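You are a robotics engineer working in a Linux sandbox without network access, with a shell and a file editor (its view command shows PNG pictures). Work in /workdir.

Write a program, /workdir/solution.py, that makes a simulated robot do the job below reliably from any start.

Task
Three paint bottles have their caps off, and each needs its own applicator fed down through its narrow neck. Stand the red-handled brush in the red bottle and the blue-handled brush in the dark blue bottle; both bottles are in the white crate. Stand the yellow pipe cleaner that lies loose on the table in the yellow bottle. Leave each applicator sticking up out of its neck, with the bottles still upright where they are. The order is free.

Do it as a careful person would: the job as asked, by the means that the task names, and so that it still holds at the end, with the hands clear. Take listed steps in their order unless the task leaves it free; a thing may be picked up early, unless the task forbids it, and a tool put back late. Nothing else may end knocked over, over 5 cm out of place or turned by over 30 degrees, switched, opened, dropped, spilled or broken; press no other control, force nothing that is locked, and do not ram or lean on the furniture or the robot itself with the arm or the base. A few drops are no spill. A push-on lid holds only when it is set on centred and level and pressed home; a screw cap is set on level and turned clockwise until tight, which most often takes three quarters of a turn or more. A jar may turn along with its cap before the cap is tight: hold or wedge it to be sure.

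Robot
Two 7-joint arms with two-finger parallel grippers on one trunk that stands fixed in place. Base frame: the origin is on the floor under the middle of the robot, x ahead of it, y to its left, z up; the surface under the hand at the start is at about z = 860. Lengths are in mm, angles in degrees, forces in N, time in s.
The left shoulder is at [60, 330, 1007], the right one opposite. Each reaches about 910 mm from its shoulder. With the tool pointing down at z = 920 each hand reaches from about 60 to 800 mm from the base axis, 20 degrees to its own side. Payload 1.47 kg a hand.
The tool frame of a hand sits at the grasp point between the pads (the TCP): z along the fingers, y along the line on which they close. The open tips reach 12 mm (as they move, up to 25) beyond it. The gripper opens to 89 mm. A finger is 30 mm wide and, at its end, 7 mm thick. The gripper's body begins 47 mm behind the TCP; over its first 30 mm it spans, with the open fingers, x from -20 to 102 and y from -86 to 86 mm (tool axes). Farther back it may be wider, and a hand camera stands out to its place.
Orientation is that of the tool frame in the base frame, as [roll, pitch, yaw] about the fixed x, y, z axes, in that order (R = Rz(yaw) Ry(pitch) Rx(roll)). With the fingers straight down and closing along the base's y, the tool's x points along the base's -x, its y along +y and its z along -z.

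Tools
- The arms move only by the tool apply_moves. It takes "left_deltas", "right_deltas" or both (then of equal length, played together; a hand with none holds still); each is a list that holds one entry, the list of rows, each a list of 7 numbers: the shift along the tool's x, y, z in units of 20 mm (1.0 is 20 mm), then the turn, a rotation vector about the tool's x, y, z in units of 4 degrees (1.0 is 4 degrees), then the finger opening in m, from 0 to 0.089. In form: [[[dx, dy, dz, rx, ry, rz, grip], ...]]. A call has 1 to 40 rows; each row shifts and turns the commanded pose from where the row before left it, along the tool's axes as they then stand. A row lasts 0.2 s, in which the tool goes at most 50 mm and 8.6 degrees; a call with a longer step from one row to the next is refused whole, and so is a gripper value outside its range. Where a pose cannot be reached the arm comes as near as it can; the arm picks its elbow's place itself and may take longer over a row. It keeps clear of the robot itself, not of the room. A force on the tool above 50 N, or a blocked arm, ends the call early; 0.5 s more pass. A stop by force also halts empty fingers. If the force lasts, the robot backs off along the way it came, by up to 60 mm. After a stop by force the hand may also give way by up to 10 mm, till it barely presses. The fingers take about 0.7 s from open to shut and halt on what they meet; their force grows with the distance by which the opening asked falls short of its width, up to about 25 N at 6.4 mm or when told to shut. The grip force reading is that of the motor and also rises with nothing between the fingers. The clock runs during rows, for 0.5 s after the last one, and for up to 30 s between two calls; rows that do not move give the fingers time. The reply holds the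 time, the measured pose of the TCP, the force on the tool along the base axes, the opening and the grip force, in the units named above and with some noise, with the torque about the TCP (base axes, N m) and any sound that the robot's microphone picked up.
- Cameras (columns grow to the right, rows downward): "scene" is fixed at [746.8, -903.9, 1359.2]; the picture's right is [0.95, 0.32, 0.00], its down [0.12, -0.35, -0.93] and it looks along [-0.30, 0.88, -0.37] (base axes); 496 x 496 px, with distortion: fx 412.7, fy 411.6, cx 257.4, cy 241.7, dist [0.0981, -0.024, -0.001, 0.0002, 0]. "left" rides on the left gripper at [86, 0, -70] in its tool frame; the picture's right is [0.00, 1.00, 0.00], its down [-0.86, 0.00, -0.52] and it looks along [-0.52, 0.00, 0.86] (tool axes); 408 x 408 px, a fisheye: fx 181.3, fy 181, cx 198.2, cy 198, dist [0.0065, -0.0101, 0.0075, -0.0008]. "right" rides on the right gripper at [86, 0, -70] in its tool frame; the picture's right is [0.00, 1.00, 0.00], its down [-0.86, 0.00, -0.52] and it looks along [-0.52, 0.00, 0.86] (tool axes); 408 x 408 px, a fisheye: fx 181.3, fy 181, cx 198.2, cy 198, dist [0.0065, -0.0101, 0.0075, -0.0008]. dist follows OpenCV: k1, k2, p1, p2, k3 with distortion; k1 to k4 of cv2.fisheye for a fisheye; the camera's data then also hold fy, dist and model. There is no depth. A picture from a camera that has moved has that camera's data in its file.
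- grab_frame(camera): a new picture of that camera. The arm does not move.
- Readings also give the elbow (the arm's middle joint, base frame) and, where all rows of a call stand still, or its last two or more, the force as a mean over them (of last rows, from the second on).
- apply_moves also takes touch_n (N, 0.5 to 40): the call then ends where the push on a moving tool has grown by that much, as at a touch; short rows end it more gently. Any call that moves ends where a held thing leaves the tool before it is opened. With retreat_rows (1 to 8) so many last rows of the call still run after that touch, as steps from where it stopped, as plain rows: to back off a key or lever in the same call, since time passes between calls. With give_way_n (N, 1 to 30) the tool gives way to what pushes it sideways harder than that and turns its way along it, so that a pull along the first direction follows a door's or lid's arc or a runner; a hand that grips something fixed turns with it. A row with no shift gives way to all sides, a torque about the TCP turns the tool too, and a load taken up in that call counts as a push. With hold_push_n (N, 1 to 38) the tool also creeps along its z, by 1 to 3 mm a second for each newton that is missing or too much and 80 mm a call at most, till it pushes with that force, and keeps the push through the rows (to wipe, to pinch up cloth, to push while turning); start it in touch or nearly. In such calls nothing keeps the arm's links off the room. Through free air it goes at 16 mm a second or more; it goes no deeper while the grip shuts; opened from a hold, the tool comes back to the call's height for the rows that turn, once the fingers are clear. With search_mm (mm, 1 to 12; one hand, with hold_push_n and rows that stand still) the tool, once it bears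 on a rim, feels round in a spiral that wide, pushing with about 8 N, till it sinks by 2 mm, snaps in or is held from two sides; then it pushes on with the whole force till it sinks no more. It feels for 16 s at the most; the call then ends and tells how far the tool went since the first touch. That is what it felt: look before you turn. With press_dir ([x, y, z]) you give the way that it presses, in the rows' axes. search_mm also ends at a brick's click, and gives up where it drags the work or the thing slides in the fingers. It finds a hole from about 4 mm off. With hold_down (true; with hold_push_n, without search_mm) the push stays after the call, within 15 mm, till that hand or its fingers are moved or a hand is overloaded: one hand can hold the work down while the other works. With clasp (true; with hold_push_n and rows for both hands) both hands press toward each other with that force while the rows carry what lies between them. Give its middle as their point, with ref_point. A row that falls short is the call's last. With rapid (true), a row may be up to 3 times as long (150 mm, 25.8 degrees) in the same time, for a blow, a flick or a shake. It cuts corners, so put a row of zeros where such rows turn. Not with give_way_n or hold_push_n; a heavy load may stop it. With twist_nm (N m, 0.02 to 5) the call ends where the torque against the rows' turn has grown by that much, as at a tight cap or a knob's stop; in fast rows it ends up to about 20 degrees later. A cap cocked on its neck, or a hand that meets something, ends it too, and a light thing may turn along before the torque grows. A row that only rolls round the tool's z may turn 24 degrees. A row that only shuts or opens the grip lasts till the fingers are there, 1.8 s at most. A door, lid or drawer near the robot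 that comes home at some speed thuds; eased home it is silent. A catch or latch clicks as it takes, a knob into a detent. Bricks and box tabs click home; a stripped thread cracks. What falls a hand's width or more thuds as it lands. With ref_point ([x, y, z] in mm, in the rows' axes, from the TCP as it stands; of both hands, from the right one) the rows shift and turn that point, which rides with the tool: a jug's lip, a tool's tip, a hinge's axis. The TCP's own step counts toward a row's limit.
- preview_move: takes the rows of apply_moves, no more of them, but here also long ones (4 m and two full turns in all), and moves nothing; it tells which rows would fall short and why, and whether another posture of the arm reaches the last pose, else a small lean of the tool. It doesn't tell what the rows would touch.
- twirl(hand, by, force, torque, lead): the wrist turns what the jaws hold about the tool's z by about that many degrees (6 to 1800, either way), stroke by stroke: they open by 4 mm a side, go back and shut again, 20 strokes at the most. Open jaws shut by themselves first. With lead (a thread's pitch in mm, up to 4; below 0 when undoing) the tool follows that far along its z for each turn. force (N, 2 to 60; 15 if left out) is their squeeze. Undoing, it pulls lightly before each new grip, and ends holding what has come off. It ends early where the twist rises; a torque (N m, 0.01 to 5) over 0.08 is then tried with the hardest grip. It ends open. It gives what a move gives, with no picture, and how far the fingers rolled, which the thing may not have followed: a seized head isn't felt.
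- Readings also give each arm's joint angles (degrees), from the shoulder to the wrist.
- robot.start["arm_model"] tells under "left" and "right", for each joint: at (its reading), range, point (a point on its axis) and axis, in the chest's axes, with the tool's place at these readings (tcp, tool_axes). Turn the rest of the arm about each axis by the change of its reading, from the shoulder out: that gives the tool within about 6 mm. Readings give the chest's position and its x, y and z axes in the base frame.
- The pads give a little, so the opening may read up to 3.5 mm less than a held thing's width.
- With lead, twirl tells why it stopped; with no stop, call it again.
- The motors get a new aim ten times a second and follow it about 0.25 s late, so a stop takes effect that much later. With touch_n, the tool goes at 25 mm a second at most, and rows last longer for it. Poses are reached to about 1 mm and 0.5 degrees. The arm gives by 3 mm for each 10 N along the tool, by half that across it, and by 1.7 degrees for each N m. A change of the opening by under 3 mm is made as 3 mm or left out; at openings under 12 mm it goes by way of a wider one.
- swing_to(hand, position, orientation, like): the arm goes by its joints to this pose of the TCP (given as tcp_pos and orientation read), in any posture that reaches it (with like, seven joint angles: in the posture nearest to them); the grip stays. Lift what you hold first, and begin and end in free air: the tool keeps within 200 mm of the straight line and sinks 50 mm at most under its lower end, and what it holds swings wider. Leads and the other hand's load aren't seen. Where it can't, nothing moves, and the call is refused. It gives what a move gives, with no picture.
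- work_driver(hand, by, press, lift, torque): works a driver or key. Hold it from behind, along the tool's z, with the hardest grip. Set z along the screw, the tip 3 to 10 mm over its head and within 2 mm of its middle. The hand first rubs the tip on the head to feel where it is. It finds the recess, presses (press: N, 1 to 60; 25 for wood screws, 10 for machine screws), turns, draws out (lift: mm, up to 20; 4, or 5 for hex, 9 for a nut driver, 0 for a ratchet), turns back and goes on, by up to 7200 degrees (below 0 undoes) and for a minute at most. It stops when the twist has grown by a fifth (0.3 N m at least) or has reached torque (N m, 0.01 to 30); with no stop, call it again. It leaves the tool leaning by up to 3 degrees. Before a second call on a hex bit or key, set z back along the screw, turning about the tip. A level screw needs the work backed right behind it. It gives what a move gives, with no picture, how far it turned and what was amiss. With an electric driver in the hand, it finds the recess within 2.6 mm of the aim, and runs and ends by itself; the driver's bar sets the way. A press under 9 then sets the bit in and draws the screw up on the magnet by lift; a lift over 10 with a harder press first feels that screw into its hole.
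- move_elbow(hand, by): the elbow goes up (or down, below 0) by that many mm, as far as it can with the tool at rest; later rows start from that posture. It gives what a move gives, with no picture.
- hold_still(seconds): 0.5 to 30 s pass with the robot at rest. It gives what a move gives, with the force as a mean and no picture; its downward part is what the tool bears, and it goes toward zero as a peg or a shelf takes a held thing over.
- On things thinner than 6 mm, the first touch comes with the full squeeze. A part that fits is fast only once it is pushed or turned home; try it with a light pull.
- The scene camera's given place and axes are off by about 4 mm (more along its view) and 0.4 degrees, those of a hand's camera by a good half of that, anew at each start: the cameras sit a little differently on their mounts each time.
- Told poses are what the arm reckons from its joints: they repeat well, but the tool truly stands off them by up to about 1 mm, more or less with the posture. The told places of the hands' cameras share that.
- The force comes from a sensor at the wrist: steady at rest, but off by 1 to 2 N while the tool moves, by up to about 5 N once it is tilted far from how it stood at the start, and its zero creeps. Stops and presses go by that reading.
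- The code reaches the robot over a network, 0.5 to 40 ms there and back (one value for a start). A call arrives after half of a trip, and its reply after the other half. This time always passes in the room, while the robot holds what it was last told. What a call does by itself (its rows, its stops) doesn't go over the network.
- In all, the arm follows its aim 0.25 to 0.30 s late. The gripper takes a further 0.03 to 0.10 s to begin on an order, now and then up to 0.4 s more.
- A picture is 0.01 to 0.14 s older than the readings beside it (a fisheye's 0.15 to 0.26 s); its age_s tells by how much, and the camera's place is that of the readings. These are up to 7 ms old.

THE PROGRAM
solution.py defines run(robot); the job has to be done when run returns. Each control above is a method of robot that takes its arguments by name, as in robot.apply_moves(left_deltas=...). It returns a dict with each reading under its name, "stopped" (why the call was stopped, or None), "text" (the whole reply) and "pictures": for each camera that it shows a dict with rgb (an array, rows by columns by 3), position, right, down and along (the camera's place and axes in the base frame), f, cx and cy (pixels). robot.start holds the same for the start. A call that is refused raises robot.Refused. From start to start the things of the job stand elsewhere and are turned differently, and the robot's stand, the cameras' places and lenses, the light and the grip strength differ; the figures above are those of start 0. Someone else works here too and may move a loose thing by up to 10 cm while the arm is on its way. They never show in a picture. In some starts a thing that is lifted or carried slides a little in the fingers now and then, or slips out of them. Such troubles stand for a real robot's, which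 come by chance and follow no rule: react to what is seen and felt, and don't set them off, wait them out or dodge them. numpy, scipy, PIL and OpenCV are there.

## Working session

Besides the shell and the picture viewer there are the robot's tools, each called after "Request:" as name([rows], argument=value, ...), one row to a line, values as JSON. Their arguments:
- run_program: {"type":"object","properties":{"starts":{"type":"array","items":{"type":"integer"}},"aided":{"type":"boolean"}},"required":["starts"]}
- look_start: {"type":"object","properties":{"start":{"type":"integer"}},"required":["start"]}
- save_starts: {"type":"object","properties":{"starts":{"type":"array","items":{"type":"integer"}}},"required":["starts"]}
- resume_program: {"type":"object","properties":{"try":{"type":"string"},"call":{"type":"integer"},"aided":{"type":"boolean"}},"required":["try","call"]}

Start 0 reads:
time: 0.0
left_tcp_pos: [382.6, 78.9, 1157.3]
left_orientation: [179.9, -0.2, 179.9]
left_ft_force: [0.0, 0.0, 0.0]
left_wrist_torque: [0.0, 0.0, 0.0]
left_opening: 88.9
left_grip_force: 0.0
left_joint angles: [44.4, -10.8, -5.7, 97.0, -1.0, 94.0, -141.3]
left_elbow: [60.9, 336.0, 1304.9]
right_tcp_pos: [364.6, -284.7, 1122.8]
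right_orientation: [180.0, 0.0, 180.0]
right_ft_force: [0.0, 0.0, 0.0]
right_wrist_torque: [0.0, 0.0, 0.0]
right_opening: 88.9
right_grip_force: 0.0
right_joint angles: [75.4, -48.0, -38.1, 118.1, -27.9, 101.5, -138.4]
right_elbow: [43.0, -522.1, 1234.0]
chest position: [0.0, -0.0, 1006.9]
chest axes: [[1.0, -0.0004, 0.0], [0.0004, 1.0, 0.0], [0.0, 0.0, 1.0]]
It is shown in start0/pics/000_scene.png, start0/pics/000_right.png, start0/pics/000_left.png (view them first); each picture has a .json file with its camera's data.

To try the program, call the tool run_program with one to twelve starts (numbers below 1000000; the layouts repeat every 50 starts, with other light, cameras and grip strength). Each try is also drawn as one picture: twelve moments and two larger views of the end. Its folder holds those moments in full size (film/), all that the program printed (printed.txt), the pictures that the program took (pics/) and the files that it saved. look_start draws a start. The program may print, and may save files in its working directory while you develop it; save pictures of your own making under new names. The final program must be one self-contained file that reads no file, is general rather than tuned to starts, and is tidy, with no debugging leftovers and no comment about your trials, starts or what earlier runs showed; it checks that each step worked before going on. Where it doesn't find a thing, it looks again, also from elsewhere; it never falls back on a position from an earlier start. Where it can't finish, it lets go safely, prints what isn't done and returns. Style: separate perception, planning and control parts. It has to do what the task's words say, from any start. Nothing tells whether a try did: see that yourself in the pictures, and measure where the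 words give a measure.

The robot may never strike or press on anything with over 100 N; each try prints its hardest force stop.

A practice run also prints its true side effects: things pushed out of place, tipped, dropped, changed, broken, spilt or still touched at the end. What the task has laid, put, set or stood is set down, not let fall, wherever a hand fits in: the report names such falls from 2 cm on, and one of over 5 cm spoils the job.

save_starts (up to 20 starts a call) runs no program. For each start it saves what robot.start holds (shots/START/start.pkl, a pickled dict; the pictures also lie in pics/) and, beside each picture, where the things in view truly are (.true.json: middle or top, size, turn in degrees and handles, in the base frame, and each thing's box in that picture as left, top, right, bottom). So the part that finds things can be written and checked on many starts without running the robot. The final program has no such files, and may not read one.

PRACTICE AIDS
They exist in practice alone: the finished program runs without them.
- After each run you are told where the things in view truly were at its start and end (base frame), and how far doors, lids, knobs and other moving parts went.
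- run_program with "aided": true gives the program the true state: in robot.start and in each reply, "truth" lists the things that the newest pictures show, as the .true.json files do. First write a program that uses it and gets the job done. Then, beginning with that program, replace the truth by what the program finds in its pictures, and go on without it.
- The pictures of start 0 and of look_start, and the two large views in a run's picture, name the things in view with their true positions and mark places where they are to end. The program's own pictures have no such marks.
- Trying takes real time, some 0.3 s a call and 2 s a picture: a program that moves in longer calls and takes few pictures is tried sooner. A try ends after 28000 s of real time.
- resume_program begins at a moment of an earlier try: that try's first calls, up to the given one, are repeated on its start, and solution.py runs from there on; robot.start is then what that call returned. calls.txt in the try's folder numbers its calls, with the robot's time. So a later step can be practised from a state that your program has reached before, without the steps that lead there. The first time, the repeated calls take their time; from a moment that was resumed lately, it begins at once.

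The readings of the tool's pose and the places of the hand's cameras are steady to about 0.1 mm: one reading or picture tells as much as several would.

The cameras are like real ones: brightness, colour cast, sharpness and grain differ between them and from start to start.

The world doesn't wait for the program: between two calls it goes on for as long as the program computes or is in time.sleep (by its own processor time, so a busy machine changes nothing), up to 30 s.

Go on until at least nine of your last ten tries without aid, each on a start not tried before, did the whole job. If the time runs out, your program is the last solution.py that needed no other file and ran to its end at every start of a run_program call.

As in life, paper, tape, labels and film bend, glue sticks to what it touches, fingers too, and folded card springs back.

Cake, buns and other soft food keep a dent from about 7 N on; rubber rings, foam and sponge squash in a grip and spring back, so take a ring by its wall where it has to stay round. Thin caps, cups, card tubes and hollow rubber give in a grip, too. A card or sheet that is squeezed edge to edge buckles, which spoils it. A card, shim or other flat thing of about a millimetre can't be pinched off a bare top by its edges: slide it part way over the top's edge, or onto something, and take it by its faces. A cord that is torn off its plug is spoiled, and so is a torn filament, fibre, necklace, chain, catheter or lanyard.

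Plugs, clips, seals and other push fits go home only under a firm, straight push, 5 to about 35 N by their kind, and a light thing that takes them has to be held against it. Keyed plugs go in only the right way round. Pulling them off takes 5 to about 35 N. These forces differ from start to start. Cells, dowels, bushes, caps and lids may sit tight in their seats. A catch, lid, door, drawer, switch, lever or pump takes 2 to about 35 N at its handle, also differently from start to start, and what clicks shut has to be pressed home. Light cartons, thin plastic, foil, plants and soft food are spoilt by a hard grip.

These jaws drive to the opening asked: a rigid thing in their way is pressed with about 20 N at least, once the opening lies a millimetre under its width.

```bash
cd /workdir; ls -laR . | head -50; cat start0/pics/*.json; nproc; free -g; python3 -c "import cv2, numpy, scipy; print(cv2.__version__, numpy.__version__, scipy.__version__)"; pip list 2>/dev/null
```

```text
.:
total 16
drwxr-xr-x  4 agent agent 4096 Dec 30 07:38 .
drwxr-xr-x 22 root  root  4096 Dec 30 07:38 ..
drwxr-xr-x  2 agent agent 4096 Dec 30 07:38 pics
drwxr-xr-x  3 agent agent 4096 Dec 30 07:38 start0

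./pics:
total 8
drwxr-xr-x 2 agent agent 4096 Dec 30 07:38 .
drwxr-xr-x 4 agent agent 4096 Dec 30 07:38 ..

./start0:
total 12
drwxr-xr-x 3 agent agent 4096 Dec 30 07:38 .
drwxr-xr-x 4 agent agent 4096 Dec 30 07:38 ..
drwxr-xr-x 2 agent agent 4096 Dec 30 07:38 pics

./start0/pics:
total 924
drwxr-xr-x 2 agent agent   4096 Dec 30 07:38 .
drwxr-xr-x 3 agent agent   4096 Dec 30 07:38 ..
-rw-r--r-- 1 agent agent    270 Jan  1  1970 000_left.json
-rw-r--r-- 1 agent agent 252251 Jan  1  1970 000_left.png
-rw-r--r-- 1 agent agent    268 Jan  1  1970 000_right.json
-rw-r--r-- 1 agent agent 246388 Jan  1  1970 000_right.png
-rw-r--r-- 1 agent agent    272 Jan  1  1970 000_scene.json
-rw-r--r-- 1 agent agent 418135 Jan  1  1970 000_scene.png
{"position": [296.6, 79.9, 1227.5], "right": [0.0019, 1.0, 0.0004], "down": [0.8584, -0.0018, 0.5128], "along": [0.5128, -0.0006, -0.8584], "f": 181.3, "cx": 198.2, "cy": 198.0, "fy": 181.0, "dist": [0.0065, -0.0101, 0.0075, -0.0008], "model": "fisheye", "age_s": 0.229}{"position": [278.8, -284.2, 1192.4], "right": [0.0002, 1.0, -0.0004], "down": [0.8566, -0.0, 0.516], "along": [0.516, -0.0004, -0.8566], "f": 181.3, "cx": 198.2, "cy": 198.0, "fy": 181.0, "dist": [0.0065, -0.0101, 0.0075, -0.0008], "model": "fisheye", "age_s": 0.242}{"position": [746.8, -903.9, 1359.2], "right": [0.9476, 0.3194, 0.0], "down": [0.1197, -0.355, -0.9272], "along": [-0.2962, 0.8786, -0.3746], "f": 412.7, "cx": 257.4, "cy": 241.7, "fy": 411.6, "dist": [0.0981, -0.024, -0.001, 0.0002, 0], "model": "radial", "age_s": 0.116}2
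               total        used        free      shared  buff/cache   available
Mem:               3           0           3           0           0           3
Swap:              0           0           0
4.12.0 2.3.5 1.16.1
```

View /workdir/start0/pics/000_scene.png

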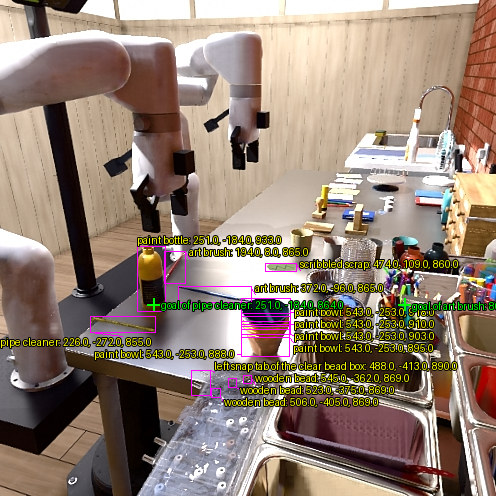

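View /workdir/start0/pics/000_right.png

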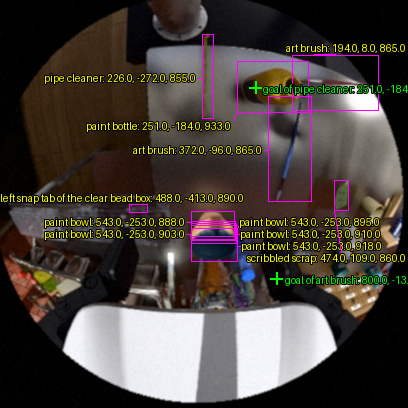

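View /workdir/start0/pics/000_left.png

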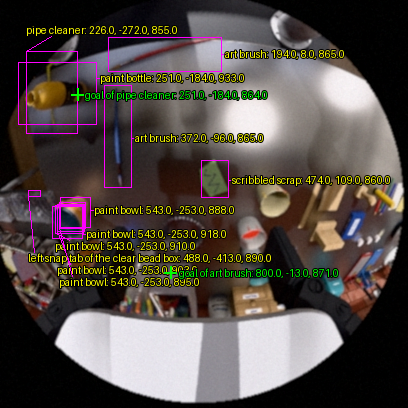

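Request:
save_starts(starts=[0,1,2,3,4,5,6,7,8,9,10,11,12,13,14,15,16,17,18,19])

```text
shots/0: start.pkl, pics/000_scene.true.json, pics/000_right.true.json, pics/000_left.true.json
shots/1: start.pkl, pics/000_scene.true.json, pics/000_right.true.json, pics/000_left.true.json
shots/2: start.pkl, pics/000_scene.true.json, pics/000_right.true.json, pics/000_left.true.json
shots/3: start.pkl, pics/000_scene.true.json, pics/000_right.true.json, pics/000_left.true.json
shots/4: start.pkl, pics/000_scene.true.json, pics/000_right.true.json, pics/000_left.true.json
shots/5: start.pkl, pics/000_scene.true.json, pics/000_right.true.json, pics/000_left.true.json
shots/6: start.pkl, pics/000_scene.true.json, pics/000_right.true.json, pics/000_left.true.json
shots/7: start.pkl, pics/000_scene.true.json, pics/000_right.true.json, pics/000_left.true.json
shots/8: start.pkl, pics/000_scene.true.json, pics/000_right.true.json, pics/000_left.true.json
shots/9: start.pkl, pics/000_scene.true.json, pics/000_right.true.json, pics/000_left.true.json
shots/10: start.pkl, pics/000_scene.true.json, pics/000_right.true.json, pics/000_left.true.json
shots/11: start.pkl, pics/000_scene.true.json, pics/000_right.true.json, pics/000_left.true.json
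shots/12: start.pkl, pics/000_scene.true.json, pics/000_right.true.json, pics/000_left.true.json
shots/13: start.pkl, pics/000_scene.true.json, pics/000_right.true.json, pics/000_left.true.json
shots/14: start.pkl, pics/000_scene.true.json, pics/000_right.true.json, pics/000_left.true.json
shots/15: start.pkl, pics/000_scene.true.json, pics/000_right.true.json, pics/000_left.true.json
shots/16: start.pkl, pics/000_scene.true.json, pics/000_right.true.json, pics/000_left.true.json
shots/17: start.pkl, pics/000_scene.true.json, pics/000_right.true.json, pics/000_left.true.json
shots/18: start.pkl, pics/000_scene.true.json, pics/000_right.true.json, pics/000_left.true.json
shots/19: start.pkl, pics/000_scene.true.json, pics/000_right.true.json, pics/000_left.true.json
```

```bash
cd /workdir; ls -R shots/0; cat shots/0/pics/000_scene.true.json; echo; cat shots/0/pics/000_left.true.json; echo; python3 -c "
import pickle
d=pickle.load(open('shots/0/start.pkl','rb'))
for k,v in d.items():
    if k=='pictures':
        for c,p in v.items(): print(c,{a:(b if a!='rgb' else b.shape) for a,b in p.items()})
    else: print(k, repr(v))
"
```

```text
shots/0:
pics
start.pkl

shots/0/pics:
000_left.json
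000_left.png
000_left.true.json
000_right.json
000_right.png
000_right.true.json
000_scene.json
000_scene.png
000_scene.true.json
{"time_s": 0.0, "things": [{"name": "art brush", "centre": [194.0, 8.0, 865.0], "size": [225.0, 9.0, 10.0], "yaw": -77.0, "tilt": 0, "foot_top_z": [860.0, 870.0], "box": [164, 251, 185, 283]}, {"name": "paint red", "top": [800.0, -13.0, 871.0], "size": [34.0, 34.0], "yaw": 180.0}, {"name": "art brush", "centre": [372.0, -96.0, 865.0], "size": [225.0, 9.0, 10.0], "yaw": -5.0, "tilt": 0, "foot_top_z": [860.0, 870.0], "box": [178, 286, 251, 302]}, {"name": "pipe cleaner", "centre": [226.0, -272.0, 855.0], "size": [10.0, 24.0, 167.0], "yaw": 90.0, "tilt": 90, "foot_top_z": [842.0, 867.0], "box": [90, 316, 155, 332]}, {"name": "paint yellow", "top": [251.0, -184.0, 864.0], "size": [34.0, 34.0], "yaw": 172.0}, {"name": "paint bottle", "centre": [251.0, -184.0, 933.0], "size": [52.0, 52.0, 146.0], "yaw": 172.0, "tilt": 0, "foot_top_z": [860.0, 1006.0], "box": [137, 246, 165, 311]}, {"name": "paint bowl", "centre": [543.0, -253.0, 918.0], "size": [90.0, 90.0, 56.0], "yaw": 180.0, "tilt": 0, "foot_top_z": [890.0, 946.0], "box": [241, 298, 290, 326]}, {"name": "paint bowl", "centre": [543.0, -253.0, 910.0], "size": [90.0, 90.0, 56.0], "yaw": 180.0, "tilt": 0, "foot_top_z": [882.0, 938.0], "box": [241, 313, 290, 329]}, {"name": "left snap tab of the clear bead box", "centre": [488.0, -413.0, 890.0], "handles": [[479.0, -413.0, 896.0]], "moves": "turns", "axis": [-0.03, 1.0, 0.0], "pivot": [492.0, -413.0, 892.0], "now": -0.0, "shut_open": [0.0, 60.0], "box": [191, 370, 210, 395]}, {"name": "paint bowl", "centre": [543.0, -253.0, 903.0], "size": [90.0, 90.0, 56.0], "yaw": 180.0, "tilt": 0, "foot_top_z": [875.0, 931.0], "box": [241, 316, 290, 334]}, {"name":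 "paint bowl", "centre": [543.0, -253.0, 895.0], "size": [90.0, 90.0, 56.0], "yaw": 180.0, "tilt": 0, "foot_top_z": [867.0, 923.0], "box": [241, 321, 289, 337]}, {"name": "paint bowl", "centre": [543.0, -253.0, 888.0], "size": [90.0, 90.0, 56.0], "yaw": 180.0, "tilt": 0, "foot_top_z": [860.0, 916.0], "box": [241, 324, 289, 356]}, {"name": "wooden bead", "centre": [523.0, -375.0, 869.0], "size": [14.0, 14.0, 11.0], "yaw": 180.0, "tilt": 0, "foot_top_z": [864.0, 875.0], "box": [228, 378, 236, 387]}, {"name": "scribbled scrap", "centre": [474.0, 109.0, 860.0], "size": [83.0, 52.0, 1.0], "yaw": -152.0, "tilt": 0, "foot_top_z": [860.0, 861.0], "box": [265, 263, 296, 271]}, {"name": "wooden bead", "centre": [506.0, -405.0, 869.0], "size": [14.0, 14.0, 11.0], "yaw": 180.0, "tilt": 0, "foot_top_z": [864.0, 875.0], "box": [211, 388, 220, 397]}, {"name": "wooden bead", "centre": [545.0, -362.0, 869.0], "size": [14.0, 14.0, 11.0], "yaw": 180.0, "tilt": 0, "foot_top_z": [864.0, 875.0], "box": [243, 375, 251, 383]}]}
{"time_s": 0.0, "things": [{"name": "art brush", "centre": [194.0, 8.0, 865.0], "size": [225.0, 9.0, 10.0], "yaw": -77.0, "tilt": 0, "foot_top_z": [860.0, 870.0], "box": [108, 37, 221, 71]}, {"name": "paint red", "top": [800.0, -13.0, 871.0], "size": [34.0, 34.0], "yaw": 180.0}, {"name": "art brush", "centre": [372.0, -96.0, 865.0], "size": [225.0, 9.0, 10.0], "yaw": -5.0, "tilt": 0, "foot_top_z": [860.0, 870.0], "box": [104, 85, 131, 187]}, {"name": "pipe cleaner", "centre": [226.0, -272.0, 855.0], "size": [10.0, 24.0, 167.0], "yaw": 90.0, "tilt": 90, "foot_top_z": [842.0, 867.0], "box": [26, 51, 77, 133]}, {"name": "paint yellow", "top": [251.0, -184.0, 864.0], "size": [34.0, 34.0], "yaw": 172.0}, {"name": "paint bottle", "centre": [251.0, -184.0, 933.0], "size": [52.0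, 52.0, 146.0], "yaw": 172.0, "tilt": 0, "foot_top_z": [860.0, 1006.0], "box": [18, 62, 96, 124]}, {"name": "paint bowl", "centre": [543.0, -253.0, 918.0], "size": [90.0, 90.0, 56.0], "yaw": 180.0, "tilt": 0, "foot_top_z": [890.0, 946.0], "box": [52, 206, 82, 238]}, {"name": "paint bowl", "centre": [543.0, -253.0, 910.0], "size": [90.0, 90.0, 56.0], "yaw": 180.0, "tilt": 0, "foot_top_z": [882.0, 938.0], "box": [55, 205, 83, 233]}, {"name": "left snap tab of the clear bead box", "centre": [488.0, -413.0, 890.0], "handles": [[479.0, -413.0, 896.0]], "moves": "turns", "axis": [-0.03, 1.0, 0.0], "pivot": [492.0, -413.0, 892.0], "now": -0.0, "shut_open": [0.0, 60.0], "box": [28, 190, 40, 196]}, {"name": "paint bowl", "centre": [543.0, -253.0, 903.0], "size": [90.0, 90.0, 56.0], "yaw": 180.0, "tilt": 0, "foot_top_z": [875.0, 931.0], "box": [57, 204, 84, 231]}, {"name": "paint bowl", "centre": [543.0, -253.0, 895.0], "size": [90.0, 90.0, 56.0], "yaw": 180.0, "tilt": 0, "foot_top_z": [867.0, 923.0], "box": [59, 202, 85, 228]}, {"name": "paint bowl", "centre": [543.0, -253.0, 888.0], "size": [90.0, 90.0, 56.0], "yaw": 180.0, "tilt": 0, "foot_top_z": [860.0, 916.0], "box": [60, 197, 90, 227]}, {"name": "wooden bead", "centre": [523.0, -375.0, 869.0], "size": [14.0, 14.0, 11.0], "yaw": 180.0, "tilt": 0, "foot_top_z": [864.0, 875.0]}, {"name": "scribbled scrap", "centre": [474.0, 109.0, 860.0], "size": [83.0, 52.0, 1.0], "yaw": -152.0, "tilt": 0, "foot_top_z": [860.0, 861.0], "box": [201, 160, 228, 197]}, {"name": "wooden bead", "centre": [506.0, -405.0, 869.0], "size": [14.0, 14.0, 11.0], "yaw": 180.0, "tilt": 0, "foot_top_z": [864.0, 875.0]}, {"name": "wooden bead", "centre": [545.0, -362.0, 869.0], "size": [14.0, 14.0, 11.0], "yaw": 180.0, "tilt": 0, "foot_top_z": [864.0, 875.0]}]}
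stopped None
text 'time: 0.0\nleft_tcp_pos: [382.6, 78.9, 1157.3]\nleft_orientation: [179.9, -0.2, 179.9]\nleft_ft_force: [0.0, 0.0, 0.0]\nleft_wrist_torque: [0.0, 0.0, 0.0]\nleft_opening: 88.9\nleft_grip_force: 0.0\nleft_joint angles: [44.4, -10.8, -5.7, 97.0, -1.0, 94.0, -141.3]\nleft_elbow: [60.9, 336.0, 1304.9]\nright_tcp_pos: [364.6, -284.7, 1122.8]\nright_orientation: [180.0, 0.0, 180.0]\nright_ft_force: [0.0, 0.0, 0.0]\nright_wrist_torque: [0.0, 0.0, 0.0]\nright_opening: 88.9\nright_grip_force: 0.0\nright_joint angles: [75.4, -48.0, -38.1, 118.1, -27.9, 101.5, -138.4]\nright_elbow: [43.0, -522.1, 1234.0]\nchest position: [0.0, -0.0, 1006.9]\nchest axes: [[1.0, -0.0004, 0.0], [0.0004, 1.0, 0.0], [0.0, 0.0, 1.0]]'
time 0.0
left_tcp_pos [382.6, 78.9, 1157.3]
left_orientation [179.9, -0.2, 179.9]
left_ft_force [0.0, 0.0, 0.0]
left_wrist_torque [0.0, 0.0, 0.0]
left_opening 88.9
left_grip_force 0.0
left_joint angles [44.4, -10.8, -5.7, 97.0, -1.0, 94.0, -141.3]
left_elbow [60.9, 336.0, 1304.9]
right_tcp_pos [364.6, -284.7, 1122.8]
right_orientation [180.0, 0.0, 180.0]
right_ft_force [0.0, 0.0, 0.0]
right_wrist_torque [0.0, 0.0, 0.0]
right_opening 88.9
right_grip_force 0.0
right_joint angles [75.4, -48.0, -38.1, 118.1, -27.9, 101.5, -138.4]
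right_elbow [43.0, -522.1, 1234.0]
chest position [0.0, -0.0, 1006.9]
chest axes [[1.0, -0.0004, 0.0], [0.0004, 1.0, 0.0], [0.0, 0.0, 1.0]]
scene {'position': array([ 746.8, -903.9, 1359.2]), 'right': array([0.9476, 0.3194, 0.    ]), 'down': array([ 0.1197, -0.355 , -0.9272]), 'along': array([-0.2962,  0.8786, -0.3746]), 'f': 412.7, 'cx': 257.4, 'cy': 241.7, 'fy': 411.6, 'dist': array([ 0.0981, -0.024 , -0.001 ,  0.0002,  0.    ]), 'model': 'radial', 'age_s': 0.116, 'rgb': (496, 496, 3)}
right {'position': array([ 278.8, -284.2, 1192.4]), 'right': array([ 2.e-04,  1.e+00, -4.e-04]), 'down': array([ 0.8566, -0.    ,  0.516 ]), 'along': array([ 5.160e-01, -4.000e-04, -8.566e-01]), 'f': 181.3, 'cx': 198.2, 'cy': 198.0, 'fy': 181.0, 'dist': array([ 0.0065, -0.0101,  0.0075, -0.0008]), 'model': 'fisheye', 'age_s': 0.242, 'rgb': (408, 408, 3)}
left {'position': array([ 296.6,   79.9, 1227.5]), 'right': array([1.9e-03, 1.0e+00, 4.0e-04]), 'down': array([ 0.8584, -0.0018,  0.5128]), 'along': array([ 5.128e-01, -6.000e-04, -8.584e-01]), 'f': 181.3, 'cx': 198.2, 'cy': 198.0, 'fy': 181.0, 'dist': array([ 0.0065, -0.0101,  0.0075, -0.0008]), 'model': 'fisheye', 'age_s': 0.229, 'rgb': (408, 408, 3)}
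arm_model {'left': {'at': [44.44, -10.82, -5.66, 96.99, -1.0, 93.95, -141.26], 'range': [[-175.0, 175.0], [-116.0, 118.0], [-175.0, 175.0], [-3.0, 181.0], [-175.0, 175.0], [-95.0, 178.0], [-175.0, 175.0]], 'point': [[60.0, 330.0, 0.0], [60.0, 330.0, 0.0], [20.7, 368.5, 287.8], [61.0, 336.3, 297.6], [324.2, 126.4, 397.5], [324.2, 126.4, 397.5], [383.2, 78.9, 300.2]], 'axis': [[0.0, 0.0, -1.0], [0.7002, 0.7139, 0.0], [0.134, -0.1314, -0.9822], [0.6276, 0.7783, -0.0185], [-0.7775, 0.6254, -0.0658], [0.6268, 0.7792, -0.0012], [0.0032, -0.001, 1.0]], 'slides': [False, False, False, False, False, False, False], 'tcp': [382.7, 79.0, 150.4], 'tool_axes': [[-1.0, 0.0013, 0.0032], [0.0013, 1.0, 0.001], [-0.0032, 0.001, -1.0]]}, 'right': {'at': [75.37, -47.95, -38.07, 118.11, -27.86, 101.52, -138.35], 'range': [[-175.0, 175.0], [-116.0, 118.0], [-175.0, 175.0], [-3.0, 181.0], [-175.0, 175.0], [-95.0, 178.0], [-175.0, 175.0]], 'point': [[60.0, -330.0, 0.0], [60.0, -330.0, 0.0], [5.0, -540.5, 196.2], [43.4, -521.9, 226.9], [307.9, -335.1, 362.6], [307.9, -335.1, 362.6], [364.8, -284.6, 265.6]], 'axis': [[0.0, 0.0, 1.0], [-0.9676, 0.2526, 0.0], [-0.1876, -0.7185, 0.6697], [-0.6574, 0.5985, 0.458], [0.7322, 0.6511, 0.2002], [-0.6645, 0.7473, 0.0001], [0.0003, 0.0004, -1.0]], 'slides': [False, False, False, False, False, False, False], 'tcp': [364.8, -284.5, 115.8], 'tool_axes': [[-1.0, 0.0, -0.0003], [0.0, 1.0, 0.0004], [0.0003, 0.0004, -1.0]]}}
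```

Request:
save_starts(starts=[20,21,22,23,24,25,26,27,28,29,30,31,32,33,34,35,36,37,38,39])

```text
shots/20: start.pkl, pics/000_scene.true.json, pics/000_right.true.json, pics/000_left.true.json
shots/21: start.pkl, pics/000_scene.true.json, pics/000_right.true.json, pics/000_left.true.json
shots/22: start.pkl, pics/000_scene.true.json, pics/000_right.true.json, pics/000_left.true.json
shots/23: start.pkl, pics/000_scene.true.json, pics/000_right.true.json, pics/000_left.true.json
shots/24: start.pkl, pics/000_scene.true.json, pics/000_right.true.json, pics/000_left.true.json
shots/25: start.pkl, pics/000_scene.true.json, pics/000_right.true.json, pics/000_left.true.json
shots/26: start.pkl, pics/000_scene.true.json, pics/000_right.true.json, pics/000_left.true.json
shots/27: start.pkl, pics/000_scene.true.json, pics/000_right.true.json, pics/000_left.true.json
shots/28: start.pkl, pics/000_scene.true.json, pics/000_right.true.json, pics/000_left.true.json
shots/29: start.pkl, pics/000_scene.true.json, pics/000_right.true.json, pics/000_left.true.json
shots/30: start.pkl, pics/000_scene.true.json, pics/000_right.true.json, pics/000_left.true.json
shots/31: start.pkl, pics/000_scene.true.json, pics/000_right.true.json, pics/000_left.true.json
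shots/32: start.pkl, pics/000_scene.true.json, pics/000_right.true.json, pics/000_left.true.json
shots/33: start.pkl, pics/000_scene.true.json, pics/000_right.true.json, pics/000_left.true.json
shots/34: start.pkl, pics/000_scene.true.json, pics/000_right.true.json, pics/000_left.true.json
shots/35: start.pkl, pics/000_scene.true.json, pics/000_right.true.json, pics/000_left.true.json
shots/36: start.pkl, pics/000_scene.true.json, pics/000_right.true.json, pics/000_left.true.json
shots/37: start.pkl, pics/000_scene.true.json, pics/000_right.true.json, pics/000_left.true.json
shots/38: start.pkl, pics/000_scene.true.json, pics/000_right.true.json, pics/000_left.true.json
shots/39: start.pkl, pics/000_scene.true.json, pics/000_right.true.json, pics/000_left.true.json
```

```bash
cd /workdir; cat > tools_ls.py <<'E'
import json,glob,sys,pickle
for s in range(40):
    th={}
    for c in ('scene','left','right'):
        for t in json.load(open(f'shots/{s}/pics/000_{c}.true.json'))['things']:
            th[(t['name'],tuple(t.get('centre',t.get('top',[]))))]=t
    d=pickle.load(open(f'shots/{s}/start.pkl','rb'))
    print(s,'L',d['left_tcp_pos'],'R',d['right_tcp_pos'],'cam',d['pictures']['scene']['position'])
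    for k,t in sorted(th.items()):
        if any(w in k[0] for w in ('brush','pipe','bottle','crate','paint r','paint b','paint y','paint d')) and 'bowl' not in k[0]:
            print('    ',k,t.get('size'),t.get('yaw'),t.get('tilt'),t.get('foot_top_z'))
E
python3 tools_ls.py | head -150
```

```text
0 L [382.6, 78.9, 1157.3] R [364.6, -284.7, 1122.8] cam [ 746.8 -903.9 1359.2]
     ('art brush', (194.0, 8.0, 865.0)) [225.0, 9.0, 10.0] -77.0 0 [860.0, 870.0]
     ('art brush', (372.0, -96.0, 865.0)) [225.0, 9.0, 10.0] -5.0 0 [860.0, 870.0]
     ('paint bottle', (251.0, -184.0, 933.0)) [52.0, 52.0, 146.0] 172.0 0 [860.0, 1006.0]
     ('paint red', (800.0, -13.0, 871.0)) [34.0, 34.0] 180.0 None None
     ('paint yellow', (251.0, -184.0, 864.0)) [34.0, 34.0] 172.0 None None
     ('pipe cleaner', (226.0, -272.0, 855.0)) [10.0, 24.0, 167.0] 90.0 90 [842.0, 867.0]
1 L [379.7, 95.2, 1081.1] R [313.8, -234.1, 1174.7] cam [ 408.2 -917.2 1375.1]
     ('art brush', (284.0, -117.0, 865.0)) [225.0, 9.0, 10.0] -79.0 0 [860.0, 870.0]
     ('art brush', (372.0, 10.0, 865.0)) [225.0, 9.0, 10.0] 74.0 0 [860.0, 870.0]
     ('paint bottle', (425.0, -259.0, 933.0)) [52.0, 52.0, 146.0] -66.0 0 [860.0, 1006.0]
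     ('paint red', (800.0, -13.0, 871.0)) [34.0, 34.0] 180.0 None None
     ('paint yellow', (425.0, -259.0, 864.0)) [34.0, 34.0] -66.0 None None
     ('pipe cleaner', (226.0, -272.0, 855.0)) [10.0, 24.0, 167.0] 90.0 90 [842.0, 867.0]
2 L [363.3, 148.0, 1135.5] R [362.2, -148.6, 1096.4] cam [ 240.  1221.1 1250.8]
     ('art brush', (276.0, 136.0, 865.0)) [225.0, 9.0, 10.0] 173.0 0 [860.0, 870.0]
     ('art brush', (369.0, 37.0, 865.0)) [225.0, 9.0, 10.0] 18.0 0 [860.0, 870.0]
     ('paint blue', (848.0, 124.0, 871.0)) [34.0, 34.0] 180.0 None None
     ('paint bottle', (363.0, -183.0, 933.0)) [52.0, 52.0, 146.0] 62.0 0 [860.0, 1006.0]
     ('paint red', (800.0, 87.0, 871.0)) [34.0, 34.0] 180.0 None None
     ('paint yellow', (363.0, -183.0, 864.0)) [34.0, 34.0] 62.0 None None
     ('pipe cleaner', (226.0, -172.0, 855.0)) [10.0, 24.0, 167.0] 90.0 90 [842.0, 867.0]
3 L [378.0, 104.5, 1120.1] R [407.3, -220.3, 1083.1] cam [ 349.4  853.1 1412.4]
     ('art brush', (186.0, -10.0, 865.0)) [225.0, 9.0, 10.0] 92.0 0 [860.0, 870.0]
     ('art brush', (313.0, 118.0, 865.0)) [225.0, 9.0, 10.0] -136.0 0 [860.0, 870.0]
     ('paint blue', (848.0, 74.0, 871.0)) [34.0, 34.0] 180.0 None None
     ('paint bottle', (291.0, -91.0, 933.0)) [52.0, 52.0, 146.0] 162.0 0 [860.0, 1006.0]
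     ('paint red', (800.0, 37.0, 871.0)) [34.0, 34.0] 180.0 None None
     ('paint yellow', (291.0, -91.0, 864.0)) [34.0, 34.0] 162.0 None None
     ('pipe cleaner', (226.0, -222.0, 855.0)) [10.0, 24.0, 167.0] 90.0 90 [842.0, 867.0]
4 L [334.6, 204.9, 1140.1] R [364.2, -144.6, 1132.1] cam [ 711.3  869.3 1242.2]
     ('art brush', (260.0, 33.0, 865.0)) [225.0, 9.0, 10.0] 139.0 0 [860.0, 870.0]
     ('art brush', (289.0, 174.0, 865.0)) [225.0, 9.0, 10.0] -4.0 0 [860.0, 870.0]
     ('paint blue', (848.0, 124.0, 871.0)) [34.0, 34.0] 180.0 None None
     ('paint bottle', (463.0, 13.0, 933.0)) [52.0, 52.0, 146.0] 98.0 0 [860.0, 1006.0]
     ('paint red', (800.0, 87.0, 871.0)) [34.0, 34.0] 180.0 None None
     ('paint yellow', (463.0, 13.0, 864.0)) [34.0, 34.0] 98.0 None None
     ('pipe cleaner', (226.0, -172.0, 855.0)) [10.0, 24.0, 167.0] 90.0 90 [842.0, 867.0]
5 L [378.0, 100.6, 1150.8] R [346.0, -182.6, 1133.4] cam [ 186.9  750.7 1190.7]
     ('art brush', (377.0, 83.0, 865.0)) [225.0, 9.0, 10.0] -57.0 0 [860.0, 870.0]
     ('art brush', (422.0, -166.0, 865.0)) [225.0, 9.0, 10.0] -150.0 0 [860.0, 870.0]
     ('paint blue', (898.0, 24.0, 871.0)) [34.0, 34.0] 180.0 None None
     ('paint bottle', (539.0, 0.0, 933.0)) [52.0, 52.0, 146.0] -142.0 0 [860.0, 1006.0]
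     ('paint red', (850.0, -13.0, 871.0)) [34.0, 34.0] 180.0 None None
     ('paint yellow', (539.0, 0.0, 864.0)) [34.0, 34.0] -142.0 None None
     ('pipe cleaner', (276.0, -272.0, 855.0)) [10.0, 24.0, 167.0] 90.0 90 [842.0, 867.0]
6 L [376.1, 110.4, 1093.5] R [366.2, -138.3, 1103.2] cam [ 918.   703.8 1350.2]
     ('art brush', (330.0, 97.0, 865.0)) [225.0, 9.0, 10.0] 78.0 0 [860.0, 870.0]
     ('art brush', (411.0, -49.0, 865.0)) [225.0, 9.0, 10.0] 108.0 0 [860.0, 870.0]
     ('paint blue', (848.0, 74.0, 871.0)) [34.0, 34.0] 180.0 None None
     ('paint bottle', (242.0, -73.0, 933.0)) [52.0, 52.0, 146.0] -151.0 0 [860.0, 1006.0]
     ('paint red', (800.0, 37.0, 871.0)) [34.0, 34.0] 180.0 None None
     ('paint yellow', (242.0, -73.0, 864.0)) [34.0, 34.0] -151.0 None None
     ('pipe cleaner', (226.0, -222.0, 855.0)) [10.0, 24.0, 167.0] 90.0 90 [842.0, 867.0]
7 L [376.4, 106.9, 1098.0] R [359.5, -155.1, 1163.1] cam [  954.1 -1142.7  1495.8]
     ('art brush', (328.0, -17.0, 865.0)) [225.0, 9.0, 10.0] -177.0 0 [860.0, 870.0]
     ('art brush', (380.0, 37.0, 865.0)) [225.0, 9.0, 10.0] 6.0 0 [860.0, 870.0]
     ('paint bottle', (226.0, -129.0, 933.0)) [52.0, 52.0, 146.0] -118.0 0 [860.0, 1006.0]
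     ('paint red', (800.0, 37.0, 871.0)) [34.0, 34.0] 180.0 None None
     ('paint yellow', (226.0, -129.0, 864.0)) [34.0, 34.0] -118.0 None None
     ('pipe cleaner', (226.0, -222.0, 855.0)) [10.0, 24.0, 167.0] 90.0 90 [842.0, 867.0]
8 L [369.1, 130.9, 1127.1] R [360.4, -152.7, 1121.4] cam [ 748.9 1107.8 1445.3]
     ('art brush', (275.0, 129.0, 865.0)) [225.0, 9.0, 10.0] 1.0 0 [860.0, 870.0]
     ('art brush', (387.0, 29.0, 865.0)) [225.0, 9.0, 10.0] 18.0 0 [860.0, 870.0]
     ('paint blue', (848.0, 74.0, 871.0)) [34.0, 34.0] 180.0 None None
     ('paint bottle', (423.0, -155.0, 933.0)) [52.0, 52.0, 146.0] 10.0 0 [860.0, 1006.0]
     ('paint red', (800.0, 37.0, 871.0)) [34.0, 34.0] 180.0 None None
     ('paint yellow', (423.0, -155.0, 864.0)) [34.0, 34.0] 10.0 None None
     ('pipe cleaner', (226.0, -222.0, 855.0)) [10.0, 24.0, 167.0] 90.0 90 [842.0, 867.0]
9 L [381.5, 90.6, 1105.5] R [357.5, -160.0, 1101.3] cam [ 769.9  779.1 1181.8]
     ('art brush', (284.0, 33.0, 865.0)) [225.0, 9.0, 10.0] 9.0 0 [860.0, 870.0]
     ('art brush', (358.0, -29.0, 865.0)) [225.0, 9.0, 10.0] -3.0 0 [860.0, 870.0]
     ('paint blue', (848.0, 74.0, 871.0)) [34.0, 34.0] 180.0 None None
     ('paint bottle', (417.0, -168.0, 933.0)) [52.0, 52.0, 146.0] -90.0 0 [860.0, 1006.0]
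     ('paint red', (800.0, 37.0, 871.0)) [34.0, 34.0] 180.0 None None
     ('paint yellow', (417.0, -168.0, 864.0)) [34.0, 34.0] -90.0 None None
     ('pipe cleaner', (226.0, -222.0, 855.0)) [10.0, 24.0, 167.0] 90.0 90 [842.0, 867.0]
10 L [358.2, 158.8, 1105.8] R [361.8, -150.7, 1148.6] cam [ 914.7 1098.1 1463. ]
     ('art brush', (330.0, 121.0, 865.0)) [225.0, 9.0, 10.0] -133.0 0 [860.0, 870.0]
     ('art brush', (374.0, -48.0, 865.0)) [225.0, 9.0, 10.0] 10.0 0 [860.0, 870.0]
     ('paint blue', (848.0, 74.0, 871.0)) [34.0, 34.0] 180.0 None None
     ('paint bottle', (194.0, -27.0, 933.0)) [52.0, 52.0, 146.0] 83.0 0 [860.0, 1006.0]
     ('paint red', (800.0, 37.0, 871.0)) [34.0, 34.0] 180.0 None None
     ('paint yellow', (194.0, -27.0, 864.0)) [34.0, 34.0] 83.0 None None
     ('pipe cleaner', (226.0, -222.0, 855.0)) [10.0, 24.0, 167.0] 90.0 90 [842.0, 867.0]
11 L [360.6, 152.3, 1109.1] R [380.5, -93.6, 1171.6] cam [ 158.2  845.  1161.6]
     ('art brush', (309.0, 185.0, 865.0)) [225.0, 9.0, 10.0] -14.0 0 [860.0, 870.0]
     ('art brush', (364.0, 64.0, 865.0)) [225.0, 9.0, 10.0] 150.0 0 [860.0, 870.0]
     ('paint blue', (848.0, 124.0, 871.0)) [34.0, 34.0] 180.0 None None
     ('paint bottle', (324.0, -115.0, 933.0)) [52.0, 52.0, 146.0] -40.0 0 [860.0, 1006.0]
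     ('paint red', (800.0, 87.0, 871.0)) [34.0, 34.0] 180.0 None None
     ('paint yellow', (324.0, -115.0, 864.0)) [34.0, 34.0] -40.0 None None
     ('pipe cleaner', (226.0, -172.0, 855.0)) [10.0, 24.0, 167.0] 90.0 90 [842.0, 867.0]
12 L [363.1, 146.6, 1146.4] R [354.9, -165.0, 1131.1] cam [ 664.6  829.4 1271.4]
     ('art brush', (298.0, 93.0, 865.0)) [225.0, 9.0, 10.0] -18.0 0 [860.0, 870.0]
     ('art brush', (452.0, -25.0, 865.0)) [225.0, 9.0, 10.0] 172.0 0 [860.0, 870.0]
     ('paint blue', (898.0, 74.0, 871.0)) [34.0, 34.0] 180.0 None None
     ('paint bottle', (412.0, -211.0, 933.0)) [52.0, 52.0, 146.0] -22.0 0 [860.0, 1006.0]
     ('paint red', (850.0, 37.0, 871.0)) [34.0, 34.0] 180.0 None None
     ('paint yellow', (412.0, -211.0, 864.0)) [34.0, 34.0] -22.0 None None
     ('pipe cleaner', (276.0, -222.0, 855.0)) [10.0, 24.0, 167.0] 90.0 90 [842.0, 867.0]
13 L [355.5, 164.0, 1146.8] R [369.0, -130.7, 1082.3] cam [ 556.1  836.4 1272.3]
     ('art brush', (300.0, 100.0, 865.0)) [225.0, 9.0, 10.0] 180.0 0 [860.0, 870.0]
     ('art brush', (312.0, 38.0, 865.0)) [225.0, 9.0, 10.0] 160.0 0 [860.0, 870.0]
     ('paint blue', (848.0, 74.0, 871.0)) [34.0, 34.0] 180.0 None None
     ('paint bottle', (322.0, -68.0, 933.0)) [52.0, 52.0, 146.0] -85.0 0 [860.0, 1006.0]
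     ('paint red', (800.0, 37.0, 871.0)) [34.0, 34.0] 180.0 None None
     ('paint yellow', (322.0, -68.0, 864.0)) [34.0, 34.0] -85.0 None None
     ('pipe cleaner', (226.0, -222.0, 855.0)) [10.0, 24.0, 167.0] 90.0 90 [842.0, 867.0]
14 L [366.2, 136.4, 1189.1] R [403.3, -228.4, 1105.0] cam [ 801.4  759.7 1366.5]
     ('art brush', (231.0, -25.0, 865.0)) [225.0, 9.0, 10.0] -70.0 0 [860.0, 870.0]
     ('art brush', (405.0, 11.0, 865.0)) [225.0, 9.0, 10.0] -172.0 0 [860.0, 870.0]
     ('paint blue', (848.0, 124.0, 871.0)) [34.0, 34.0] 180.0 None None
     ('paint bottle', (394.0, -211.0, 933.0)) [52.0, 52.0, 146.0] 46.0 0 [860.0, 1006.0]
     ('paint red', (800.0, 87.0, 871.0)) [34.0, 34.0] 180.0 None None
     ('paint yellow', (394.0, -211.0, 864.0)) [34.0, 34.0] 46.0 None None
     ('pipe cleaner', (226.0, -172.0, 855.0)) [10.0, 24.0, 167.0] 90.0 90 [842.0, 867.0]
15 L [363.0, 146.4, 1132.4] R [362.2, -149.2, 1180.4] cam [ 854.8 1122.5 1341.2]
     ('art brush', (370.0, -29.0, 865.0)) [225.0, 9.0, 10.0] 176.0 0 [860.0, 870.0]
     ('art brush', (425.0, 36.0, 865.0)) [225.0, 9.0, 10.0] 174.0 0 [860.0, 870.0]
     ('paint blue', (898.0, 74.0, 871.0)) [34.0, 34.0] 180.0 None None
     ('paint bottle', (353.0, -166.0, 933.0)) [52.0, 52.0, 146.0] -144.0 0 [860.0, 1006.0]
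     ('paint red', (850.0, 37.0, 871.0)) [34.0, 34.0] 180.0 None None
     ('paint yellow', (353.0, -166.0, 864.0)) [34.0, 34.0] -144.0 None None
     ('pipe cleaner', (276.0, -222.0, 855.0)) [10.0, 24.0, 167.0] 90.0 90 [842.0, 867.0]
16 L [354.5, 166.9, 1148.6] R [363.7, -145.3, 1162.0] cam [ 167.5  892.  1183.5]
     ('art brush', (310.0, -42.0, 865.0)) [225.0, 9.0, 10.0] 166.0 0 [860.0, 870.0]
     ('art brush', (323.0, 195.0, 865.0)) [225.0, 9.0, 10.0] -32.0 0 [860.0, 870.0]
     ('paint blue', (898.0, 124.0, 871.0)) [34.0, 34.0] 180.0 None None
     ('paint bottle', (305.0, -119.0, 933.0)) [52.0, 52.0, 146.0] 3.0 0 [860.0, 1006.0]
     ('paint red', (850.0, 87.0, 871.0)) [34.0, 34.0] 180.0 None None
     ('paint yellow', (305.0, -119.0, 864.0)) [34.0, 34.0] 3.0 None None
     ('pipe cleaner', (276.0, -172.0, 855.0)) [10.0, 24.0, 167.0] 90.0 90 [842.0, 867.0]
17 L [372.8, 120.0, 1091.5] R [361.3, -153.2, 1132.2] cam [ 192.5  892.4 1163.4]
     ('art brush', (186.0, 60.0, 865.0)) [225.0, 9.0, 10.0] 90.0 0 [860.0, 870.0]
     ('art brush', (333.0, 3.0, 865.0)) [225.0, 9.0, 10.0] -160.0 0 [860.0, 870.0]
     ('paint blue', (848.0, 74.0, 871.0)) [34.0, 34.0] 180.0 None None
     ('paint bottle', (354.0, -102.0, 933.0)) [52.0, 52.0, 146.0] -135.0 0 [860.0, 1006.0]
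     ('paint red', (800.0, 37.0, 871.0)) [34.0, 34.0] 180.0 None None
     ('paint yellow', (354.0, -102.0, 864.0)) [34.0, 34.0] -135.0 None None
     ('pipe cleaner', (226.0, -222.0, 855.0)) [10.0, 24.0, 167.0] 90.0 90 [842.0, 867.0]
18 L [370.9, 125.7, 1170.2] R [351.3, -171.8, 1103.6] cam [ 357.6  806.1 1223.7]
     ('art brush', (269.0, -17.0, 865.0)) [225.0, 9.0, 10.0] 16.0 0 [860.0, 870.0]
     ('art brush', (300.0, 50.0, 865.0)) [225.0, 9.0, 10.0] 180.0 0 [860.0, 870.0]
     ('paint blue', (848.0, 24.0, 871.0)) [34.0, 34.0] 180.0 None None
     ('paint bottle', (355.0, -138.0, 933.0)) [52.0, 52.0, 146.0] -125.0 0 [860.0, 1006.0]
     ('paint red', (800.0, -13.0, 871.0)) [34.0, 34.0] 180.0 None None
     ('paint yellow', (355.0, -138.0, 864.0)) [34.0, 34.0] -125.0 None None
     ('pipe cleaner', (226.0, -272.0, 855.0)) [10.0, 24.0, 167.0] 90.0 90 [842.0, 867.0]
19 L [383.9, 78.3, 1180.4] R [388.8, -250.9, 1095.7] cam [ 770.2 1161.3 1318.6]Traceback (most recent call last):
  File "/workdir/tools_ls.py", line 11, in <module>
    print('    ',k,t.get('size'),t.get('yaw'),t.get('tilt'),t.get('foot_top_z'))
    ~~~~~^^^^^^^^^^^^^^^^^^^^^^^^^^^^^^^^^^^^^^^^^^^^^^^^^^^^^^^^^^^^^^^^^^^^^^^
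BrokenPipeError: [Errno 32] Broken pipe
```

```bash
cd /workdir; mkdir -p v; cat > up.py <<'E'
import sys,cv2,numpy as np
# usage: up.py out scale cols files...
out=sys.argv[1]; sc=float(sys.argv[2]); cols=int(sys.argv[3])
ims=[]
for f in sys.argv[4:]:
    crop=None
    if ':' in f:
        f,c=f.split(':'); crop=[int(x) for x in c.split(',')]
    im=cv2.imread(f)
    if crop: im=im[crop[1]:crop[3],crop[0]:crop[2]]
    im=cv2.resize(im,None,fx=sc,fy=sc,interpolation=cv2.INTER_CUBIC)
    cv2.putText(im,f[-28:],(3,12),0,0.45,(0,255,0),1)
    ims.append(im)
h=max(i.shape[0] for i in ims); w=max(i.shape[1] for i in ims)
rows=(len(ims)+cols-1)//cols
c=np.zeros((rows*h,cols*w,3),np.uint8)
for k,i in enumerate(ims):
    c[k//cols*h:k//cols*h+i.shape[0],k%cols*w:k%cols*w+i.shape[1]]=i
cv2.imwrite(out,c)
E
python3 up.py v/a.png 1.6 2 shots/{2,4,6,1}/pics/000_scene.png; python3 up.py v/b.png 2 2 shots/0/pics/000_{left,right}.png shots/2/pics/000_{left,right}.png
```

```text
(no output)
```

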